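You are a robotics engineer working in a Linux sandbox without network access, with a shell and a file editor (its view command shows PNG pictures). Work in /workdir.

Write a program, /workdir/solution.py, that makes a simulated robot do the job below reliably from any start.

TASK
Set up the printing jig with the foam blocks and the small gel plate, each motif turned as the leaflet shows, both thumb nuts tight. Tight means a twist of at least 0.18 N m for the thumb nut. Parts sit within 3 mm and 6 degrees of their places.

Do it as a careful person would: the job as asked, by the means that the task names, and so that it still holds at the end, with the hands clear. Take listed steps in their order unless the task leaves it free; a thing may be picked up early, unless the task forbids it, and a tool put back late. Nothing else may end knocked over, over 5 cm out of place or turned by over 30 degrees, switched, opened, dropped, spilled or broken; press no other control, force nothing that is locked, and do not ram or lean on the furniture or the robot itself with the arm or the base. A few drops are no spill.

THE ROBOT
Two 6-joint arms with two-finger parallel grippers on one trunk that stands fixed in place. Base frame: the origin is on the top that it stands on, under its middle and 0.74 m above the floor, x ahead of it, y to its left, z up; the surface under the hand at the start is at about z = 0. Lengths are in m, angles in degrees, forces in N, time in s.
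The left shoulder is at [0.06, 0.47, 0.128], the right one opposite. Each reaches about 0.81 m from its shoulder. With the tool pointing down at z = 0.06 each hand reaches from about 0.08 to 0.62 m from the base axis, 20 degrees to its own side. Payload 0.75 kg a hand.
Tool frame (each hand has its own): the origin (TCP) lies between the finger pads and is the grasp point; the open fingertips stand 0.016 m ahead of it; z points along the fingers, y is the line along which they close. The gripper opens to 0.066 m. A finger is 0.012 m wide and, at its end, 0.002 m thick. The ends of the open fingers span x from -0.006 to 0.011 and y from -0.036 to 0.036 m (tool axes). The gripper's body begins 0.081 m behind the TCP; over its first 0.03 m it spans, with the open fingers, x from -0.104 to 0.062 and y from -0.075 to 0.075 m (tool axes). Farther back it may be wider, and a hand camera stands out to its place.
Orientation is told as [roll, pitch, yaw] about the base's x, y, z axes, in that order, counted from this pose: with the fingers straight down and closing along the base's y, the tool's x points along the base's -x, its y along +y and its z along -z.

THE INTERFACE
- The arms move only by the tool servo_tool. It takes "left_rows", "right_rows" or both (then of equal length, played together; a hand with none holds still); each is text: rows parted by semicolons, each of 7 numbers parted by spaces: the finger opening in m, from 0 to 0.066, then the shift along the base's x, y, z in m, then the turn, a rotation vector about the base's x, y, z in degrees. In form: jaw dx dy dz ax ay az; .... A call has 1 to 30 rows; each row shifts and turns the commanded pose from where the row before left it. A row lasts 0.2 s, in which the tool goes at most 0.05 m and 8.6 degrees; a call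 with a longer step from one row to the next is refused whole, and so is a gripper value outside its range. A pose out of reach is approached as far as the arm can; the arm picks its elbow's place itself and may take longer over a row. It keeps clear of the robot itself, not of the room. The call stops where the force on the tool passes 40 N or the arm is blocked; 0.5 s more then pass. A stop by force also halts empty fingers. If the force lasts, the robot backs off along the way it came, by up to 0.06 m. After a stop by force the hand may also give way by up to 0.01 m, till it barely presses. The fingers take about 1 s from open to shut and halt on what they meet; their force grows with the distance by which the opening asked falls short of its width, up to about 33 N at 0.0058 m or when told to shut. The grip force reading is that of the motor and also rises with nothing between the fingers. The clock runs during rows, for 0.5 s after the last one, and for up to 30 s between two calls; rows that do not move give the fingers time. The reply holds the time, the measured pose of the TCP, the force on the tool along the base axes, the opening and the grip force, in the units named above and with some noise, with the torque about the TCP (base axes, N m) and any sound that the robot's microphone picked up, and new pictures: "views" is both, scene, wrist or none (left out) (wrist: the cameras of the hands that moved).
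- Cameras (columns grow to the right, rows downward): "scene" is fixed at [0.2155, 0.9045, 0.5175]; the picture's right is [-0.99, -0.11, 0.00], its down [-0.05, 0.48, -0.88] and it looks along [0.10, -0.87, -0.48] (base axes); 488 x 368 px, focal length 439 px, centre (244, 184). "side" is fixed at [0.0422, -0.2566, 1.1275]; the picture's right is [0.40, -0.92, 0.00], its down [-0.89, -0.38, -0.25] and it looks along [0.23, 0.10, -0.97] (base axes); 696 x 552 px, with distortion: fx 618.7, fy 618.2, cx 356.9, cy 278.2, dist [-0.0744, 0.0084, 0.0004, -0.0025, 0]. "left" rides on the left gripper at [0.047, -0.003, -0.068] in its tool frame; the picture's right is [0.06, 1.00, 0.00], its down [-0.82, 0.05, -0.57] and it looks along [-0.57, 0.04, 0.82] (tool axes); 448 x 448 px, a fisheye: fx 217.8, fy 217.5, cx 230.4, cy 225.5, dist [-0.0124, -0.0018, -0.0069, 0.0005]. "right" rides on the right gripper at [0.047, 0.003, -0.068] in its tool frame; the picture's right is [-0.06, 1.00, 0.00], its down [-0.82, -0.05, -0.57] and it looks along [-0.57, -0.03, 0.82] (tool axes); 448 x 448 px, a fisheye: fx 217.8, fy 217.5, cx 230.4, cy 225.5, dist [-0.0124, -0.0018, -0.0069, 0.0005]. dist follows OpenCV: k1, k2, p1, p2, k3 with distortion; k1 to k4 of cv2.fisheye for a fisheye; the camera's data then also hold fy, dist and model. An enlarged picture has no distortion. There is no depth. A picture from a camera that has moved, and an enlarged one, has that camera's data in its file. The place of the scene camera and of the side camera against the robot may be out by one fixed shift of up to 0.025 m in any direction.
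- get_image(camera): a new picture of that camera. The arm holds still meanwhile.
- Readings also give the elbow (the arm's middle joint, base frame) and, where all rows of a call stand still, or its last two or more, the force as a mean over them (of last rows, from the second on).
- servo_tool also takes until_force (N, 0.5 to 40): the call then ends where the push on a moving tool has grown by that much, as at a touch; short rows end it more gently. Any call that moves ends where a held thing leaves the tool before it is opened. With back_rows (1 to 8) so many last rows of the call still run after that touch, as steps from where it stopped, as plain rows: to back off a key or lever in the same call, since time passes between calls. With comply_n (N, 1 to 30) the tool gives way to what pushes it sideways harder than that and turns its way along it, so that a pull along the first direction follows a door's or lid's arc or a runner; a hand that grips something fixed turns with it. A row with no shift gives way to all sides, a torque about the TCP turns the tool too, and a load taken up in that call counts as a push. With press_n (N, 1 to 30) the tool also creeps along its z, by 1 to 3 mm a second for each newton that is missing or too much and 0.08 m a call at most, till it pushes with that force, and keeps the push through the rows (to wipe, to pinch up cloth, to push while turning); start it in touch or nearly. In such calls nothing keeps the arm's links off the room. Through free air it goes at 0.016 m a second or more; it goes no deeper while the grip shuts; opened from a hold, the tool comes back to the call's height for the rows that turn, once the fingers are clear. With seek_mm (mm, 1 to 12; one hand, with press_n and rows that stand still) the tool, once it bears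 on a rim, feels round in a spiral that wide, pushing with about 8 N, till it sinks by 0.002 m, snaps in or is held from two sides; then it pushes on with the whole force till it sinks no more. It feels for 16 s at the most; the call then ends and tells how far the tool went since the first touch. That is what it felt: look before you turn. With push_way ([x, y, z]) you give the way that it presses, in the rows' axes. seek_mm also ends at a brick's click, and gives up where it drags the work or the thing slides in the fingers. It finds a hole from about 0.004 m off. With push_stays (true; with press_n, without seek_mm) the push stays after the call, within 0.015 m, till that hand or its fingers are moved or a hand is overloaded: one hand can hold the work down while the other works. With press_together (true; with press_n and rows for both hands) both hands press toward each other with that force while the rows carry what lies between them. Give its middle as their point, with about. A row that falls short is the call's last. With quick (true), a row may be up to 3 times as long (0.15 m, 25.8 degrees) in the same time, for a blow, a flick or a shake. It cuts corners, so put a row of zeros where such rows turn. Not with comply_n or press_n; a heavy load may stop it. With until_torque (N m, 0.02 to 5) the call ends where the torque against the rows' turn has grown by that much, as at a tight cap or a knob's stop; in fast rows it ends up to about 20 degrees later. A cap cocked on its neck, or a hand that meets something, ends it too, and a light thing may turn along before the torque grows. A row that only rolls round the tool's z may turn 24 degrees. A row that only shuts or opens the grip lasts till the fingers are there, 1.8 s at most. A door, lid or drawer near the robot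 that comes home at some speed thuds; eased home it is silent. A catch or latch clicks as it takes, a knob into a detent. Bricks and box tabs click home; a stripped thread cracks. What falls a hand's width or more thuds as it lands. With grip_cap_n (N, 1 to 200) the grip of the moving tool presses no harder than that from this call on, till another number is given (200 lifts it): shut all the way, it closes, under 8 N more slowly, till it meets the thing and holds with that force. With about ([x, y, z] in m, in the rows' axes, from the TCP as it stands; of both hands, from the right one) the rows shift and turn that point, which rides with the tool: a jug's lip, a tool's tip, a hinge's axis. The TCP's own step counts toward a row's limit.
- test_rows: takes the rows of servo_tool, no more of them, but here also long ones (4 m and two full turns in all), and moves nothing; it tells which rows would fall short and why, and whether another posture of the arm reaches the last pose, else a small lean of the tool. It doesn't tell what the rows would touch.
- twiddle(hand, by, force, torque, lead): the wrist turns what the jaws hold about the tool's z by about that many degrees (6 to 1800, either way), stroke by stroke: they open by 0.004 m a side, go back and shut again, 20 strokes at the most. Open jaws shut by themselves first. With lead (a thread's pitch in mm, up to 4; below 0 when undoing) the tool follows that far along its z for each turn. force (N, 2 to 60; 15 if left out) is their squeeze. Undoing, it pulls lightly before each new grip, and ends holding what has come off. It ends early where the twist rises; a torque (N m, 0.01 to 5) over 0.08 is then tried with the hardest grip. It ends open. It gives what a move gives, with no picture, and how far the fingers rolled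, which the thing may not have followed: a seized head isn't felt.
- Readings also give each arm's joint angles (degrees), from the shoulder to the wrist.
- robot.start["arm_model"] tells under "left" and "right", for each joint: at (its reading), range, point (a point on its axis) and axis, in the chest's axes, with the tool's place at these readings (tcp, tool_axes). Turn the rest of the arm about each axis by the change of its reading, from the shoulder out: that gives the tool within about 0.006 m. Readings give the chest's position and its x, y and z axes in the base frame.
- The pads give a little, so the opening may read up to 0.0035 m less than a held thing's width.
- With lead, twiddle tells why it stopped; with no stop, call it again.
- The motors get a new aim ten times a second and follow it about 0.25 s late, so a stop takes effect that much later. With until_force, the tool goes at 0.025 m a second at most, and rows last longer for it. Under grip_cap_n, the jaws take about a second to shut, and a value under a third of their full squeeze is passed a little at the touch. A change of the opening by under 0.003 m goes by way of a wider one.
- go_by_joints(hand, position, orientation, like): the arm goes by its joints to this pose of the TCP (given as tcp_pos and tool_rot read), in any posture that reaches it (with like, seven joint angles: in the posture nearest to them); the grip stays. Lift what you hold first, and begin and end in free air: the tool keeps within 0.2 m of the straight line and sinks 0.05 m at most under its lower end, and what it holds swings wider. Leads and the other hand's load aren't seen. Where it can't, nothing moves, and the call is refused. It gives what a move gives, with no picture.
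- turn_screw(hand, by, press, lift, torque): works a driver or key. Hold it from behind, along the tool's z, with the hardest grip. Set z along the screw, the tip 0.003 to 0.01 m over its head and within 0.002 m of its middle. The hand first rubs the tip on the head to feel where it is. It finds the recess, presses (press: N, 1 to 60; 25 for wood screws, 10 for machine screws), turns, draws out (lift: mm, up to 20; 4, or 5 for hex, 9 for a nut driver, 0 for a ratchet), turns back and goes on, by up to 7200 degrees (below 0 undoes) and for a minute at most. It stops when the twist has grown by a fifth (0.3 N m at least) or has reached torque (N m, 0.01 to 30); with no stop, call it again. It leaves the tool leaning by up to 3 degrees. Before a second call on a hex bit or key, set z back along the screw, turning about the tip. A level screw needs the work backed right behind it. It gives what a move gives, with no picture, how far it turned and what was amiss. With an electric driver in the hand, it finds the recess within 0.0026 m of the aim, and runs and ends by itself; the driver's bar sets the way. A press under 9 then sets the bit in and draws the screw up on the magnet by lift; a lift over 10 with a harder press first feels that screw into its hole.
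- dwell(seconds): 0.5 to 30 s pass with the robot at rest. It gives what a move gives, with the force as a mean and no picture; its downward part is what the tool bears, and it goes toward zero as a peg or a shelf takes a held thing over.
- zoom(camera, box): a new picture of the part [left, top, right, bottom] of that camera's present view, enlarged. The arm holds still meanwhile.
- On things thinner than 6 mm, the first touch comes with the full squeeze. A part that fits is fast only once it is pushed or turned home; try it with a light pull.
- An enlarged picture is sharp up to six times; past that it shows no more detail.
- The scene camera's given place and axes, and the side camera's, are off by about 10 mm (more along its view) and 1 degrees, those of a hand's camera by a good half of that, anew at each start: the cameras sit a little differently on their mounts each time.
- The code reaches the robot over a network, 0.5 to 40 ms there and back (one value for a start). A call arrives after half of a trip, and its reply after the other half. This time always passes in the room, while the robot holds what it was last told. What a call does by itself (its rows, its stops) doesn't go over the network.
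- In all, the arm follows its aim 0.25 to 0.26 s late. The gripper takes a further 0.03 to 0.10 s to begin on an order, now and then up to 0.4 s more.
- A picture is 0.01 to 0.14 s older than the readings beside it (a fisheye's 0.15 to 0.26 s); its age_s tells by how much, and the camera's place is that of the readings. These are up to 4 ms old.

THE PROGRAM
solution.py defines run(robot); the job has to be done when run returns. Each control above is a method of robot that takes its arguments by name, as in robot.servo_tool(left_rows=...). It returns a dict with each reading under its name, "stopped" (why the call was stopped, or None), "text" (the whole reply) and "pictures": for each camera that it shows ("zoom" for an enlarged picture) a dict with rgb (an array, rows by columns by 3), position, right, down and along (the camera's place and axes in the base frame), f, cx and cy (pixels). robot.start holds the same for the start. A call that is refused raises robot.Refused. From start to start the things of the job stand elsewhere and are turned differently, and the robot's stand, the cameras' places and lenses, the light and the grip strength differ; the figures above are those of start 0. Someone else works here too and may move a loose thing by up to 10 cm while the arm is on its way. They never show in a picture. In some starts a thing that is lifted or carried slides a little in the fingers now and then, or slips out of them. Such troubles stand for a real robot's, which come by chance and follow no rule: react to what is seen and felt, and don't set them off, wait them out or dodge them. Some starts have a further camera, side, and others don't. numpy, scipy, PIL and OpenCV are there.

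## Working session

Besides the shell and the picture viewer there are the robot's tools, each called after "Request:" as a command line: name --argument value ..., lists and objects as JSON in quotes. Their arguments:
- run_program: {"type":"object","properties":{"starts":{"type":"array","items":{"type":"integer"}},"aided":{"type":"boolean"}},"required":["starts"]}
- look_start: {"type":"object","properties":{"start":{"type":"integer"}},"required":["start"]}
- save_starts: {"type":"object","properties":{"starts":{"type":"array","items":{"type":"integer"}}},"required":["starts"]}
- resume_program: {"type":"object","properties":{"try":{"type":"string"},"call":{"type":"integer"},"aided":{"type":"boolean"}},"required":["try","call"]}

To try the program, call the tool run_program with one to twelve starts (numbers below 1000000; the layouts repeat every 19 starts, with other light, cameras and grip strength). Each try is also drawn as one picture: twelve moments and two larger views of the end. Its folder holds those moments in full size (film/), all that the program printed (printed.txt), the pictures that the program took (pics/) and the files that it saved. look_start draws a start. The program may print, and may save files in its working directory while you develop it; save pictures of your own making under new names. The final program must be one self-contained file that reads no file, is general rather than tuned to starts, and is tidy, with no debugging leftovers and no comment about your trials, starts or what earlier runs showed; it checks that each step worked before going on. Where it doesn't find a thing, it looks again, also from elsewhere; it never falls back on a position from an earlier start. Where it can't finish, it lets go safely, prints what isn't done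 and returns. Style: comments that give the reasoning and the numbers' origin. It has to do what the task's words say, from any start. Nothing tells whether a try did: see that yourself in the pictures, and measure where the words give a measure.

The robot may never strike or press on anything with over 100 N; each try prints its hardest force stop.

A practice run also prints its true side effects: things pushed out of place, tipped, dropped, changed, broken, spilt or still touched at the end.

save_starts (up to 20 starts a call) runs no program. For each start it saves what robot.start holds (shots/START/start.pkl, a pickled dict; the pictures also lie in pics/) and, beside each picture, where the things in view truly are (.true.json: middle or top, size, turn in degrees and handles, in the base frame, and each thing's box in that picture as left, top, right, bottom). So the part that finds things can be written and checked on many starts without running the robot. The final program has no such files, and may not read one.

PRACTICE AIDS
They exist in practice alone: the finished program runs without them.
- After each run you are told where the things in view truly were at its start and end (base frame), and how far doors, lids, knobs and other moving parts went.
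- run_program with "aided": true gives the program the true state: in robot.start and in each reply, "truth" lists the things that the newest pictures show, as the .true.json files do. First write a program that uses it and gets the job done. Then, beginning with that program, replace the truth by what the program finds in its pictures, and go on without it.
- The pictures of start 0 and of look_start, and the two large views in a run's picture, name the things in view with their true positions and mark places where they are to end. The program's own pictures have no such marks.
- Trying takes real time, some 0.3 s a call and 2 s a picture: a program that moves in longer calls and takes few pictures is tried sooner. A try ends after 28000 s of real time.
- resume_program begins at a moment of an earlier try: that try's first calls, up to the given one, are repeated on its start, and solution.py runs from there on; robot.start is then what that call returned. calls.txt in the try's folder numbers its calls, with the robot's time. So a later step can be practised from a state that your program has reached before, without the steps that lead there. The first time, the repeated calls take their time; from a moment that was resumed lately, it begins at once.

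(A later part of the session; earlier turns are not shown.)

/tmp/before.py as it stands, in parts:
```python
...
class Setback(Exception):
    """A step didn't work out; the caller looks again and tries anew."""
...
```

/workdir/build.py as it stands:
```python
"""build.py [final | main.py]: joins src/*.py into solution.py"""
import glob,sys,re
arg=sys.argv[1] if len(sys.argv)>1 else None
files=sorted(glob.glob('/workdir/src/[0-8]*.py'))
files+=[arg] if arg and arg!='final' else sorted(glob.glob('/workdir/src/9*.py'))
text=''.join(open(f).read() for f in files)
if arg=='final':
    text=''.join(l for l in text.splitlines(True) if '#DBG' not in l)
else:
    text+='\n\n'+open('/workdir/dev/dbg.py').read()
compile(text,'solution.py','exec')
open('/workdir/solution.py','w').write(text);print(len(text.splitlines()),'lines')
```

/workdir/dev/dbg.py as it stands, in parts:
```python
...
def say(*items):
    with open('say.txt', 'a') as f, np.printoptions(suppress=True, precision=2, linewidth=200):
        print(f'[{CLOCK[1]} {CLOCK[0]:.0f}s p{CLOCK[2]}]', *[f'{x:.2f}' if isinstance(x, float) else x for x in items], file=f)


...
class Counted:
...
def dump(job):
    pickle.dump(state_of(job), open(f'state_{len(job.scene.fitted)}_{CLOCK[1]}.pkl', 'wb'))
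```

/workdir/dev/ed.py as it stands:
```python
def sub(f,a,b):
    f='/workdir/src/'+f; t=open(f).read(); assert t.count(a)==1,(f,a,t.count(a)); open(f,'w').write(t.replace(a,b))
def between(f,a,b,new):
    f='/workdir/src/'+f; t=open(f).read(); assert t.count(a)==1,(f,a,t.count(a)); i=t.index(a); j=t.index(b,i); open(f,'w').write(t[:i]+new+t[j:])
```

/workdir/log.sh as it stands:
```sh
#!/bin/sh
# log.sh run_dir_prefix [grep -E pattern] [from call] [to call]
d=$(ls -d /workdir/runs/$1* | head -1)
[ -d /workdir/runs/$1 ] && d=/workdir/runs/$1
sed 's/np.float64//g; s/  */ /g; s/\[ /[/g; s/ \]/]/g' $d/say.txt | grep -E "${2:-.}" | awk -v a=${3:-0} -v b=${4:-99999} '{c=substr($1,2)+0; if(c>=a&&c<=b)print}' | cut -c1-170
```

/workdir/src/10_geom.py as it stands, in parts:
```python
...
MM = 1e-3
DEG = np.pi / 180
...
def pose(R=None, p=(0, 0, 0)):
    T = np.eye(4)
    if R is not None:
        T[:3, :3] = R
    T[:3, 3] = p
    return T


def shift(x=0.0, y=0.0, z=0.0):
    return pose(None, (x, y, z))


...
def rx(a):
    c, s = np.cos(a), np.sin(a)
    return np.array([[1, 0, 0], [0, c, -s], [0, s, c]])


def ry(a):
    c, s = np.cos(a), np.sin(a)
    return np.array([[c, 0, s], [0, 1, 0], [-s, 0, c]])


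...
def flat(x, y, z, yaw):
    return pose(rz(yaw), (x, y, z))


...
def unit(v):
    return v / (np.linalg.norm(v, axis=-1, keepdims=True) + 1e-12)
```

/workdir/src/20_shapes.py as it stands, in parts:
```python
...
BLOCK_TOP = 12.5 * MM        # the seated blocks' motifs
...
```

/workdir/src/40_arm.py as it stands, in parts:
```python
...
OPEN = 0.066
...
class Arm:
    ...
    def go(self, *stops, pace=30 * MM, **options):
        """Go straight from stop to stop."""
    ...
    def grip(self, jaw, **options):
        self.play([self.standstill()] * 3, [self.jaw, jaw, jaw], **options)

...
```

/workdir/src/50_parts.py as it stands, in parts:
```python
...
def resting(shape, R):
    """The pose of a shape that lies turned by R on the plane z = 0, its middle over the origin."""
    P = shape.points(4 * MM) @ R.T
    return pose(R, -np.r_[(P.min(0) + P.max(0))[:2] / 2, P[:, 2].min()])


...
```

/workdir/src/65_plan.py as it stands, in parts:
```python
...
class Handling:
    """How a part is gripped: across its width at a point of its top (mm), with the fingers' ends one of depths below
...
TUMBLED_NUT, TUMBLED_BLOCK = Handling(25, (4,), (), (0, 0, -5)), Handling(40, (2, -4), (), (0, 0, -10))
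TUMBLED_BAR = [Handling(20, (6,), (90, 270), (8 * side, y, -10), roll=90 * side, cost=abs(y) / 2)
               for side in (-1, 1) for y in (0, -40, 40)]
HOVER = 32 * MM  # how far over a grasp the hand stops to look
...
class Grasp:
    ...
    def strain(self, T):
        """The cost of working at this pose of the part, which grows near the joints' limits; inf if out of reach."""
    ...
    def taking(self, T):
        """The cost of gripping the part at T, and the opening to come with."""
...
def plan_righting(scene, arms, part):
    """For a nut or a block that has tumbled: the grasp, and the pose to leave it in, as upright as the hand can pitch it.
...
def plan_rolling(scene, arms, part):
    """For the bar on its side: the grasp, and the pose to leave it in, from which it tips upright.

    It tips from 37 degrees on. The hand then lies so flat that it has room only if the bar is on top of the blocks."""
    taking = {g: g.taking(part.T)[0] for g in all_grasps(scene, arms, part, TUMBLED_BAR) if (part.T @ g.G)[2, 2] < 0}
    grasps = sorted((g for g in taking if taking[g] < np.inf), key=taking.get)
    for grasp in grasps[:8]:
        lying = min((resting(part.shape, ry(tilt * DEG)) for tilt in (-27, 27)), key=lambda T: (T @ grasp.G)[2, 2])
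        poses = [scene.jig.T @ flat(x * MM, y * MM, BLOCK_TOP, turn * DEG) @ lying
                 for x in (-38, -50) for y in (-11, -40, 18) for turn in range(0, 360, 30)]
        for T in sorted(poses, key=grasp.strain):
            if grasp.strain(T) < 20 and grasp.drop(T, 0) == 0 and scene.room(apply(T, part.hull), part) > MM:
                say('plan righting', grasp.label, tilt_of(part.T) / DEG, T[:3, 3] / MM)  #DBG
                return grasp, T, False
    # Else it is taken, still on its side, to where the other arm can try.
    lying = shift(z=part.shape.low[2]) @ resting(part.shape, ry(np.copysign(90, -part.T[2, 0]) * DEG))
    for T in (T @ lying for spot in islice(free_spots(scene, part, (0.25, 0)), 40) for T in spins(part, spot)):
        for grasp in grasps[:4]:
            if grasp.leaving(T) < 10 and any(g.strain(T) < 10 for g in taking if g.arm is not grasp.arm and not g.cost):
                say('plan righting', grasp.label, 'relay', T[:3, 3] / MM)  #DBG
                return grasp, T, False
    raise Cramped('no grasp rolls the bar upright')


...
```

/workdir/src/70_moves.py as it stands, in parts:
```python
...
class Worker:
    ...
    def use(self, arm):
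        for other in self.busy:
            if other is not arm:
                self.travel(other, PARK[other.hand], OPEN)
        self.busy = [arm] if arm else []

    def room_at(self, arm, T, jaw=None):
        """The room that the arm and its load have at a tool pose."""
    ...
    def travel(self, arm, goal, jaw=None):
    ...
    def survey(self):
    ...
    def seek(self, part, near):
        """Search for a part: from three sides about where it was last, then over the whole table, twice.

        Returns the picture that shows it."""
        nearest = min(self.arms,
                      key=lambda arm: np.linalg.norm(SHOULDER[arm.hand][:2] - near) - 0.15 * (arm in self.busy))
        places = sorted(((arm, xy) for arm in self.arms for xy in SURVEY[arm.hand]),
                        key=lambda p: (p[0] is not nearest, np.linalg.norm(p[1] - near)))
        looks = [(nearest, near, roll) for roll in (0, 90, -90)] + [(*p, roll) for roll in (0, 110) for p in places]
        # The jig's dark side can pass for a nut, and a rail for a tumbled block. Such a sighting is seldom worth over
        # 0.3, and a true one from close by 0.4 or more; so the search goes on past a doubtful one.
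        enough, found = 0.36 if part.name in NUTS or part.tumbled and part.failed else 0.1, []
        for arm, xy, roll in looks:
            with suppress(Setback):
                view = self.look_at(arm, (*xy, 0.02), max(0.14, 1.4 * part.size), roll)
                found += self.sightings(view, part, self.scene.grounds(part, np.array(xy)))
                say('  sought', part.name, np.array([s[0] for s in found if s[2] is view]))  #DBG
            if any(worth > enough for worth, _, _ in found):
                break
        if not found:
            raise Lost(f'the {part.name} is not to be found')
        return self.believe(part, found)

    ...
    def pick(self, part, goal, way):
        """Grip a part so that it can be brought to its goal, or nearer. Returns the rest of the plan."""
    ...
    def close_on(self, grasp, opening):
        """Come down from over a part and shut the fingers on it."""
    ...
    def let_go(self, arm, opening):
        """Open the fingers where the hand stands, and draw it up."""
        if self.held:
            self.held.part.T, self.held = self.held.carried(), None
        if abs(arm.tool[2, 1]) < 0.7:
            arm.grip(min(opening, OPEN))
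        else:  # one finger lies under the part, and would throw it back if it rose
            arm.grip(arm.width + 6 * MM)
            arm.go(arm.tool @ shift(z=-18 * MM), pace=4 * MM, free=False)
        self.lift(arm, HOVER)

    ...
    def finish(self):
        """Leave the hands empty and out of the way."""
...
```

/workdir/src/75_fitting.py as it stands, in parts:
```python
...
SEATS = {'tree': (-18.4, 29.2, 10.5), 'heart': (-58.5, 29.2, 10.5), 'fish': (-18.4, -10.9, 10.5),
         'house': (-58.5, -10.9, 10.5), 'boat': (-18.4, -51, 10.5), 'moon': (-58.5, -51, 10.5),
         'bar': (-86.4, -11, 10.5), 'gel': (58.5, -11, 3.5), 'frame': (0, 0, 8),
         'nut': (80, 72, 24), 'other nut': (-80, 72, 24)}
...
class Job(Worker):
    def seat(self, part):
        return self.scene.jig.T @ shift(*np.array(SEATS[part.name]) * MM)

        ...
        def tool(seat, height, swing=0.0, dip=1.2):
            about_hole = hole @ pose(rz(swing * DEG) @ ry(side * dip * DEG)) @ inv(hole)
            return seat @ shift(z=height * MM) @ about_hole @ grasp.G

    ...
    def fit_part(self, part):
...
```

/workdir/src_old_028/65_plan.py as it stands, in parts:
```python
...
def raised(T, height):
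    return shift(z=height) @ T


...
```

View /workdir/dev/s.png

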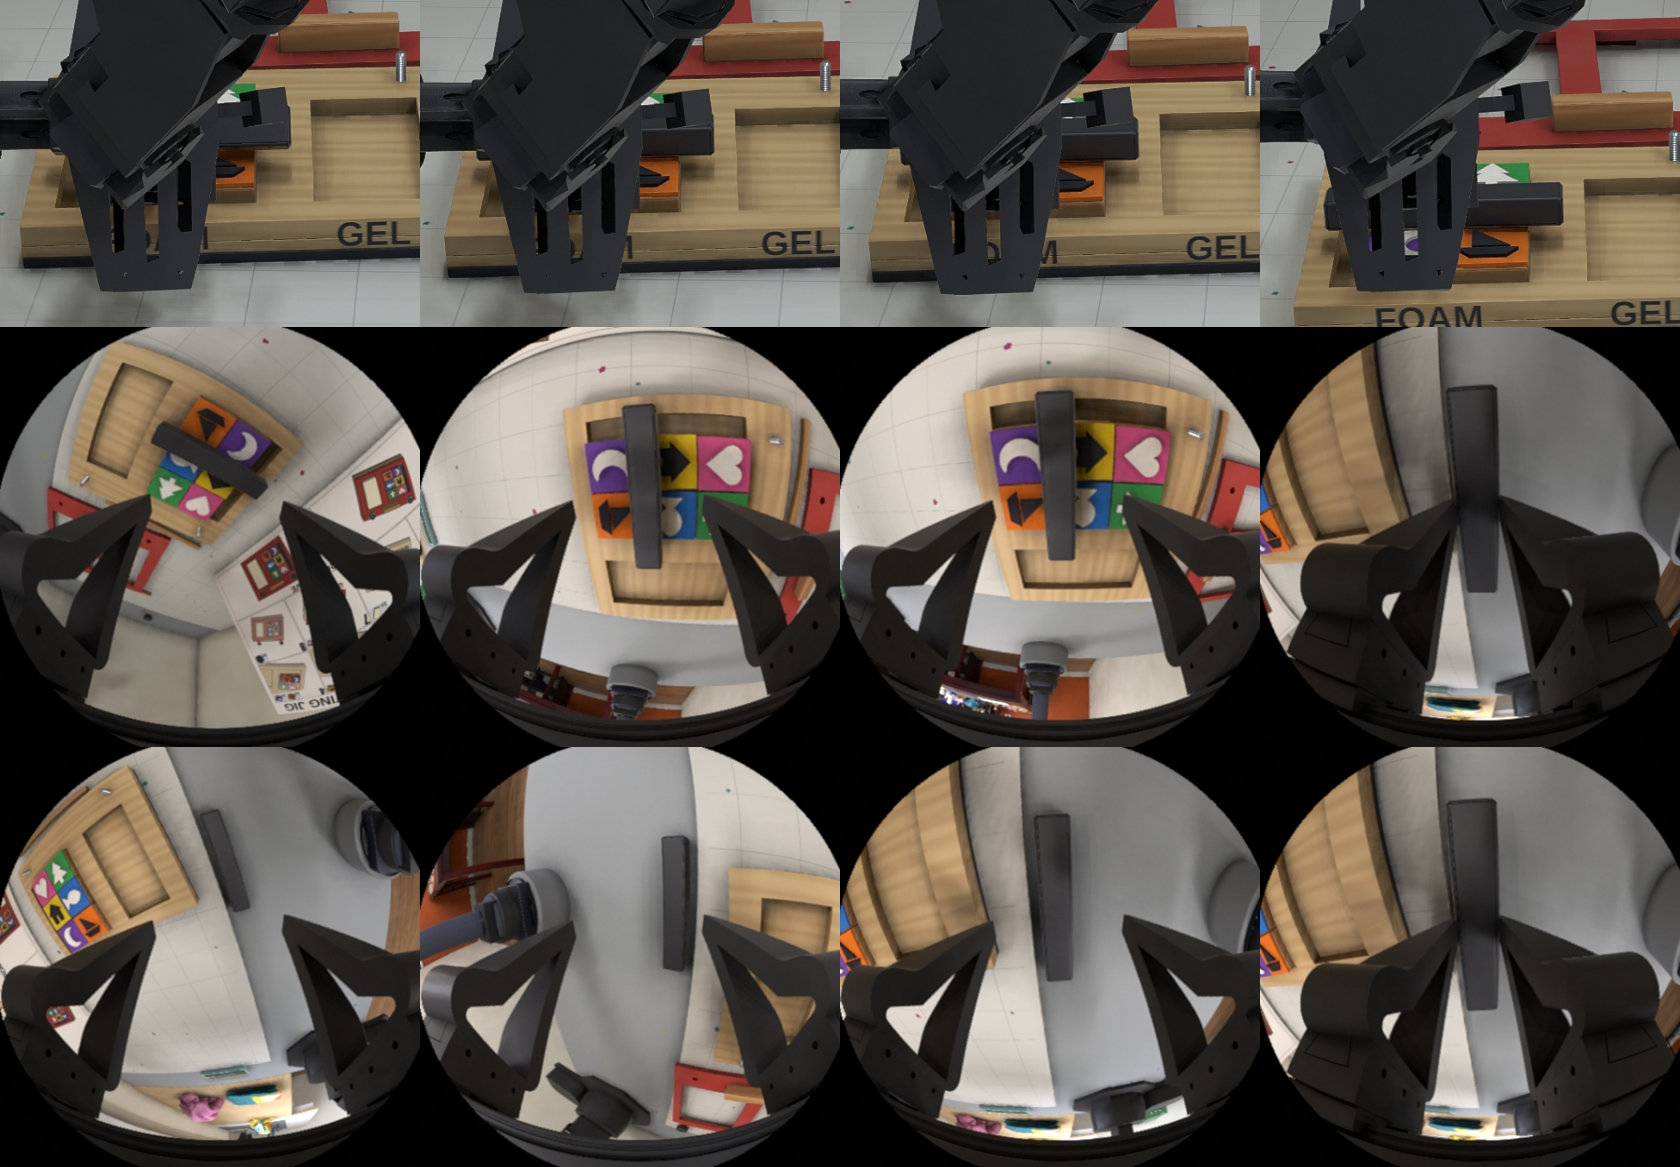

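```bash
cd /workdir; cat > /tmp/e7.py <<'E'
exec(open('/workdir/dev/ed.py').read())
sub('70_moves.py','''        else:  # one finger lies under the part, and would throw it back if it rose
            arm.grip(arm.width + 6 * MM)
            arm.go(arm.tool @ shift(z=-18 * MM), pace=4 * MM, free=False)''','''        else:  # one finger lies under the part, and would throw it back if it rose; so it slides out level
            arm.grip(arm.width + 6 * MM)
            arm.go(shift(*(-20 * MM * unit(arm.tool[:3, 2] * (1, 1, 0)))) @ arm.tool, pace=4 * MM, free=False)''')
sub('65_plan.py',"TUMBLED_BAR = [Handling(20, (6,),","TUMBLED_BAR = [Handling(20, (4.5,),")
sub('65_plan.py',"    for grasp in grasps[:8]:\n","    for grasp in sorted((g for arm in arms for g in [g for g in grasps if g.arm is arm][:8]), key=taking.get):\n")
between('70_moves.py',"        # The jig's dark side can pass","        for arm, xy, roll in looks:",'''        # The jig's dark side can pass for a nut, and a rail for a tumbled block. Such a sighting is seldom worth over
        # 0.3, and a true one from close by 0.4 or more; so the search goes on past a doubtful one. Large parts are
        # seen from farther away, and are hard to mistake.
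        enough, found = 0.38 - 2 * part.size, []
''')
E
python3 /tmp/e7.py; cat > dev/main_drop3.py <<'E'


class Clumsy(Job):
    """Practice only: turns blocks face down and the bar on its side, to exercise the recovery."""
    def bring(self, part):
        done = self.__dict__.setdefault('done', set())
        if part.name in done or part.name not in ('heart', 'boat', 'bar'):
            return Job.bring(self, part)
        done.add(part.name)
        if part.name == 'bar':
            target, final = self.pick(part, self.seat(part), [])
            arm, grasp = self.held.arm, self.held
            Ts = [self.scene.jig.T @ flat(-38 * MM, -11 * MM, BLOCK_TOP + 5 * MM, t * DEG) @ resting(part.shape, ry(a * DEG))
                  for t in range(0, 360, 15) for a in (-55, 55)]
            Ts = sorted((T for T in Ts if grasp.strain(T) < 30 and self.room_at(arm, T @ grasp.G) > -1 * MM), key=grasp.strain)
            say('DROPPING bar', len(Ts))
            self.travel(arm, raised(Ts[0], 15 * MM) @ grasp.G)
            arm.go(Ts[0] @ grasp.G, free=False)
            arm.grip(0.03)
            arm.go(arm.tool @ shift(z=-25 * MM))
            arm.go(raised(arm.tool, 30 * MM))
            raise Setback('dropped on purpose')
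        self.seek(part, part.T[:2, 3])
        part.T = part.T @ shift(z=-20 * MM) @ pose(rx(np.pi))
        for _ in range(2):
            grasp, T, _ = plan_righting(self.scene, self.arms, part)
            arm = grasp.arm
            self.use(arm)
            self.travel(arm, raised(part.T @ grasp.G, HOVER), OPEN)
            self.close_on(grasp, grasp.taking(part.T)[1])
            self.held, self.source = grasp, part.T
            self.travel(arm, raised(T, 20 * MM) @ grasp.G)
            arm.go(T @ grasp.G, pace=6 * MM, free=False)
            self.let_go(arm, 0.054)
            part.T = T
        say('DROPPING flipped', part.name)
        part.failed.append(grasp)
        self.seek(part, T[:2, 3])
        return False


def run(robot):
    job = Clumsy(Counted(robot))
    try:
        job.survey()
        for name in list(SEATS)[:7]:
            dump(job)
            job.fit_part(job.scene.parts[name])
    except Exception as trouble:
        say(traceback.format_exc())
        missing = [name for name in SEATS if job.scene.parts[name] not in job.scene.fitted]
        print(f'Not done: {", ".join(missing)}. Stopped at the {missing[0]}: {trouble}.')
    try:
        job.finish()
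    except (Setback, robot.Refused) as trouble:
        print(f'The hands could not be parked: {trouble}.')
    say('END')
E
python3 build.py dev/main_drop3.py
```

```text
2189 lines
```

Request:
run_program --starts '[21,25,28,30]'

```text
start 21: the program ran to its end; ended at 666 s after 315 calls; force stops 0; side effects: none; picture: runs/046_start21/film.png
truly, at the start (base frame, m): printing jig middle [0.346, -0.046, 0.025], turned -175.0 degrees; pink heart block middle [0.239, 0.282, 0.017], turned 115.0 degrees; green tree block middle [0.389, 0.333, 0.017], turned -148.0 degrees; yellow house block middle [0.511, 0.365, 0.017], turned 170.0 degrees; blue fish block middle [0.286, 0.167, 0.017], turned 151.0 degrees; purple moon block middle [0.319, 0.327, 0.017], turned -40.0 degrees; orange boat block middle [0.2, 0.171, 0.017], turned -106.0 degrees; black lock bar middle [0.41, 0.4, 0.016], turned -73.0 degrees; small gel plate middle [0.329, 0.48, 0.015], turned -86.0 degrees; red paper frame middle [0.318, -0.272, 0.023], turned 6.0 degrees; thumb nut middle [0.243, -0.415, 0.014], turned 119.0 degrees; thumb nut middle [0.511, -0.509, 0.008], turned 131.0 degrees; white work board middle [0.473, 0.002, 0.007], turned -90.0 degrees; leaflet middle [0.622, 0.002, 0.139], turned -90.0 degrees
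truly, at the end (base frame, m): printing jig middle [0.346, -0.046, 0.025], turned -175.0 degrees; pink heart block middle [0.407, -0.071, 0.029], turned -175.0 degrees; green tree block middle [0.367, -0.074, 0.029], turned -175.0 degrees; yellow house block middle [0.403, -0.031, 0.029], turned -175.0 degrees; blue fish block middle [0.363, -0.035, 0.029], turned -175.0 degrees; purple moon block middle [0.4, 0.009, 0.029], turned -175.0 degrees; orange boat block middle [0.36, 0.005, 0.029], turned -175.0 degrees; black lock bar middle [0.432, -0.029, 0.028], turned -175.0 degrees; small gel plate middle [0.329, 0.48, 0.015], turned -86.0 degrees; red paper frame middle [0.318, -0.272, 0.023], turned 6.0 degrees; thumb nut middle [0.243, -0.415, 0.014], turned 119.0 degrees; thumb nut middle [0.511, -0.509, 0.008], turned 131.0 degrees; folded teal t-shirt middle [0.292, 0.736, 0.03], turned -89.0 degrees; folded teal t-shirt middle [0.298, 0.741, 0.01], turned -91.0 degrees; pink t-shirt middle [0.509, 0.752, 0.033]

start 25: the program ran to its end; ended at 587 s after 269 calls; force stops 0; side effects: none; picture: runs/046_start25/film.png
truly, at the start (base frame, m): printing jig middle [0.364, -0.048, 0.025], turned -90.0 degrees; pink heart block middle [0.42, 0.462, 0.011], turned -64.0 degrees; green tree block middle [0.321, 0.276, 0.017], turned 178.0 degrees; yellow house block middle [0.241, 0.274, 0.017], turned 31.0 degrees; blue fish block middle [0.218, 0.029, 0.017], turned 28.0 degrees; purple moon block middle [0.223, 0.185, 0.017], turned -115.0 degrees; orange boat block middle [0.365, 0.199, 0.017], turned -72.0 degrees; black lock bar middle [0.275, 0.379, 0.016], turned -111.0 degrees; small gel plate middle [0.514, 0.307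, 0.017], turned -72.0 degrees; red paper frame middle [0.384, -0.31, 0.027], turned -90.0 degrees; thumb nut middle [0.515, -0.468, 0.014], turned 144.0 degrees; thumb nut middle [0.276, -0.449, 0.014], turned -122.0 degrees; white work board middle [0.473, -0.048, 0.007], turned -90.0 degrees; leaflet middle [0.622, -0.048, 0.139], turned -90.0 degrees
truly, at the end (base frame, m): printing jig middle [0.364, -0.048, 0.025], turned -90.0 degrees; pink heart block middle [0.394, 0.01, 0.029], turned -90.0 degrees; green tree block middle [0.394, -0.03, 0.029], turned -90.0 degrees; yellow house block middle [0.353, 0.01, 0.029], turned -90.0 degrees; blue fish block middle [0.354, -0.03, 0.029], turned -90.0 degrees; purple moon block middle [0.313, 0.01, 0.029], turned -90.0 degrees; orange boat block middle [0.313, -0.03, 0.029], turned -90.0 degrees; black lock bar middle [0.353, 0.039, 0.028], turned 90.0 degrees; small gel plate middle [0.514, 0.307, 0.017], turned -71.0 degrees; red paper frame middle [0.384, -0.31, 0.027], turned -90.0 degrees; thumb nut middle [0.515, -0.468, 0.014], turned 144.0 degrees; thumb nut middle [0.276, -0.449, 0.014], turned -122.0 degrees; folded teal t-shirt middle [0.292, 0.686, 0.03], turned -89.0 degrees

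start 28: the program ran to its end; ended at 622 s after 291 calls; force stops 0; side effects: none; picture: runs/046_start28/film.png
truly, at the start (base frame, m): printing jig middle [0.211, -0.068, 0.025], turned -17.0 degrees; pink heart block middle [0.426, 0.073, 0.017], turned -166.0 degrees; green tree block middle [0.165, 0.123, 0.011], turned -83.0 degrees; yellow house block middle [0.308, 0.165, 0.017], turned 144.0 degrees; blue fish block middle [0.486, 0.358, 0.017], turned -14.0 degrees; purple moon block middle [0.279, 0.376, 0.017], turned 71.0 degrees; orange boat block middle [0.542, 0.208, 0.017], turned 31.0 degrees; black lock bar middle [0.478, 0.461, 0.01], turned 86.0 degrees; small gel plate middle [0.383, 0.332, 0.017], turned -71.0 degrees; red paper frame middle [0.384, -0.31, 0.027], turned -90.0 degrees; thumb nut middle [0.426, -0.161, 0.014], turned -150.0 degrees; thumb nut middle [0.305, -0.457, 0.014], turned 87.0 degrees; white work board middle [0.473, -0.048, 0.007], turned -90.0 degrees; leaflet middle [0.622, -0.048, 0.139], turned -90.0 degrees
truly, at the end (base frame, m): printing jig middle [0.211, -0.069, 0.025], turned -17.0 degrees; pink heart block middle [0.165, -0.024, 0.029], turned -17.0 degrees; green tree block middle [0.202, -0.035, 0.029], turned -17.0 degrees; yellow house block middle [0.152, -0.062, 0.029], turned -17.0 degrees; blue fish block middle [0.191, -0.073, 0.029], turned -17.0 degrees; purple moon block middle [0.141, -0.1, 0.029], turned -17.0 degrees; orange boat block middle [0.179, -0.113, 0.029], turned -17.0 degrees; black lock bar middle [0.125, -0.055, 0.028], turned -17.0 degrees; small gel plate middle [0.383, 0.332, 0.017], turned -71.0 degrees; red paper frame middle [0.384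, -0.31, 0.027], turned -90.0 degrees; thumb nut middle [0.426, -0.161, 0.014], turned -150.0 degrees; thumb nut middle [0.305, -0.457, 0.014], turned 87.0 degrees; folded teal t-shirt middle [0.292, 0.686, 0.03], turned -89.0 degrees; folded teal t-shirt middle [0.298, 0.692, 0.01], turned -91.0 degrees; pink t-shirt middle [0.509, 0.702, 0.033]

start 30: the program ran to its end; ended at 601 s after 273 calls; force stops 0; side effects: none; picture: runs/046_start30/film.png
truly, at the start (base frame, m): printing jig middle [0.293, -0.067, 0.025], turned -1.0 degrees; pink heart block middle [0.328, 0.262, 0.017], turned -127.0 degrees; green tree block middle [0.261, 0.308, 0.017], turned 33.0 degrees; yellow house block middle [0.522, 0.319, 0.017], turned 59.0 degrees; blue fish block middle [0.463, 0.127, 0.017], turned 3.0 degrees; purple moon block middle [0.444, 0.433, 0.014], turned 73.0 degrees; orange boat block middle [0.453, -0.107, 0.017], turned 56.0 degrees; black lock bar middle [0.249, 0.165, 0.016], turned 125.0 degrees; small gel plate middle [0.324, 0.074, 0.017], turned -85.0 degrees; red paper frame middle [0.384, -0.31, 0.027], turned -90.0 degrees; thumb nut middle [0.274, -0.449, 0.014], turned -16.0 degrees; thumb nut middle [0.486, -0.557, 0.008], turned -44.0 degrees; white work board middle [0.473, -0.048, 0.007], turned -90.0 degrees; leaflet middle [0.622, -0.048, 0.139], turned -90.0 degrees
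truly, at the end (base frame, m): printing jig middle [0.293, -0.067, 0.025], turned -1.0 degrees; pink heart block middle [0.236, -0.036, 0.029], turned -1.0 degrees; green tree block middle [0.276, -0.037, 0.029], turned -1.0 degrees; yellow house block middle [0.235, -0.075, 0.029], turned -1.0 degrees; blue fish block middle [0.275, -0.076, 0.029], turned -1.0 degrees; purple moon block middle [0.234, -0.117, 0.029], turned -1.0 degrees; orange boat block middle [0.274, -0.117, 0.029], turned -1.0 degrees; black lock bar middle [0.207, -0.076, 0.028], turned 179.0 degrees; small gel plate middle [0.324, 0.074, 0.017], turned -85.0 degrees; red paper frame middle [0.384, -0.31, 0.027], turned -90.0 degrees; thumb nut middle [0.274, -0.449, 0.014], turned -16.0 degrees; thumb nut middle [0.486, -0.557, 0.008], turned -44.0 degrees; folded teal t-shirt middle [0.292, 0.686, 0.03], turned -89.0 degrees; folded teal t-shirt middle [0.298, 0.691, 0.01], turned -91.0 degrees; pink t-shirt middle [0.509, 0.702, 0.033]
```

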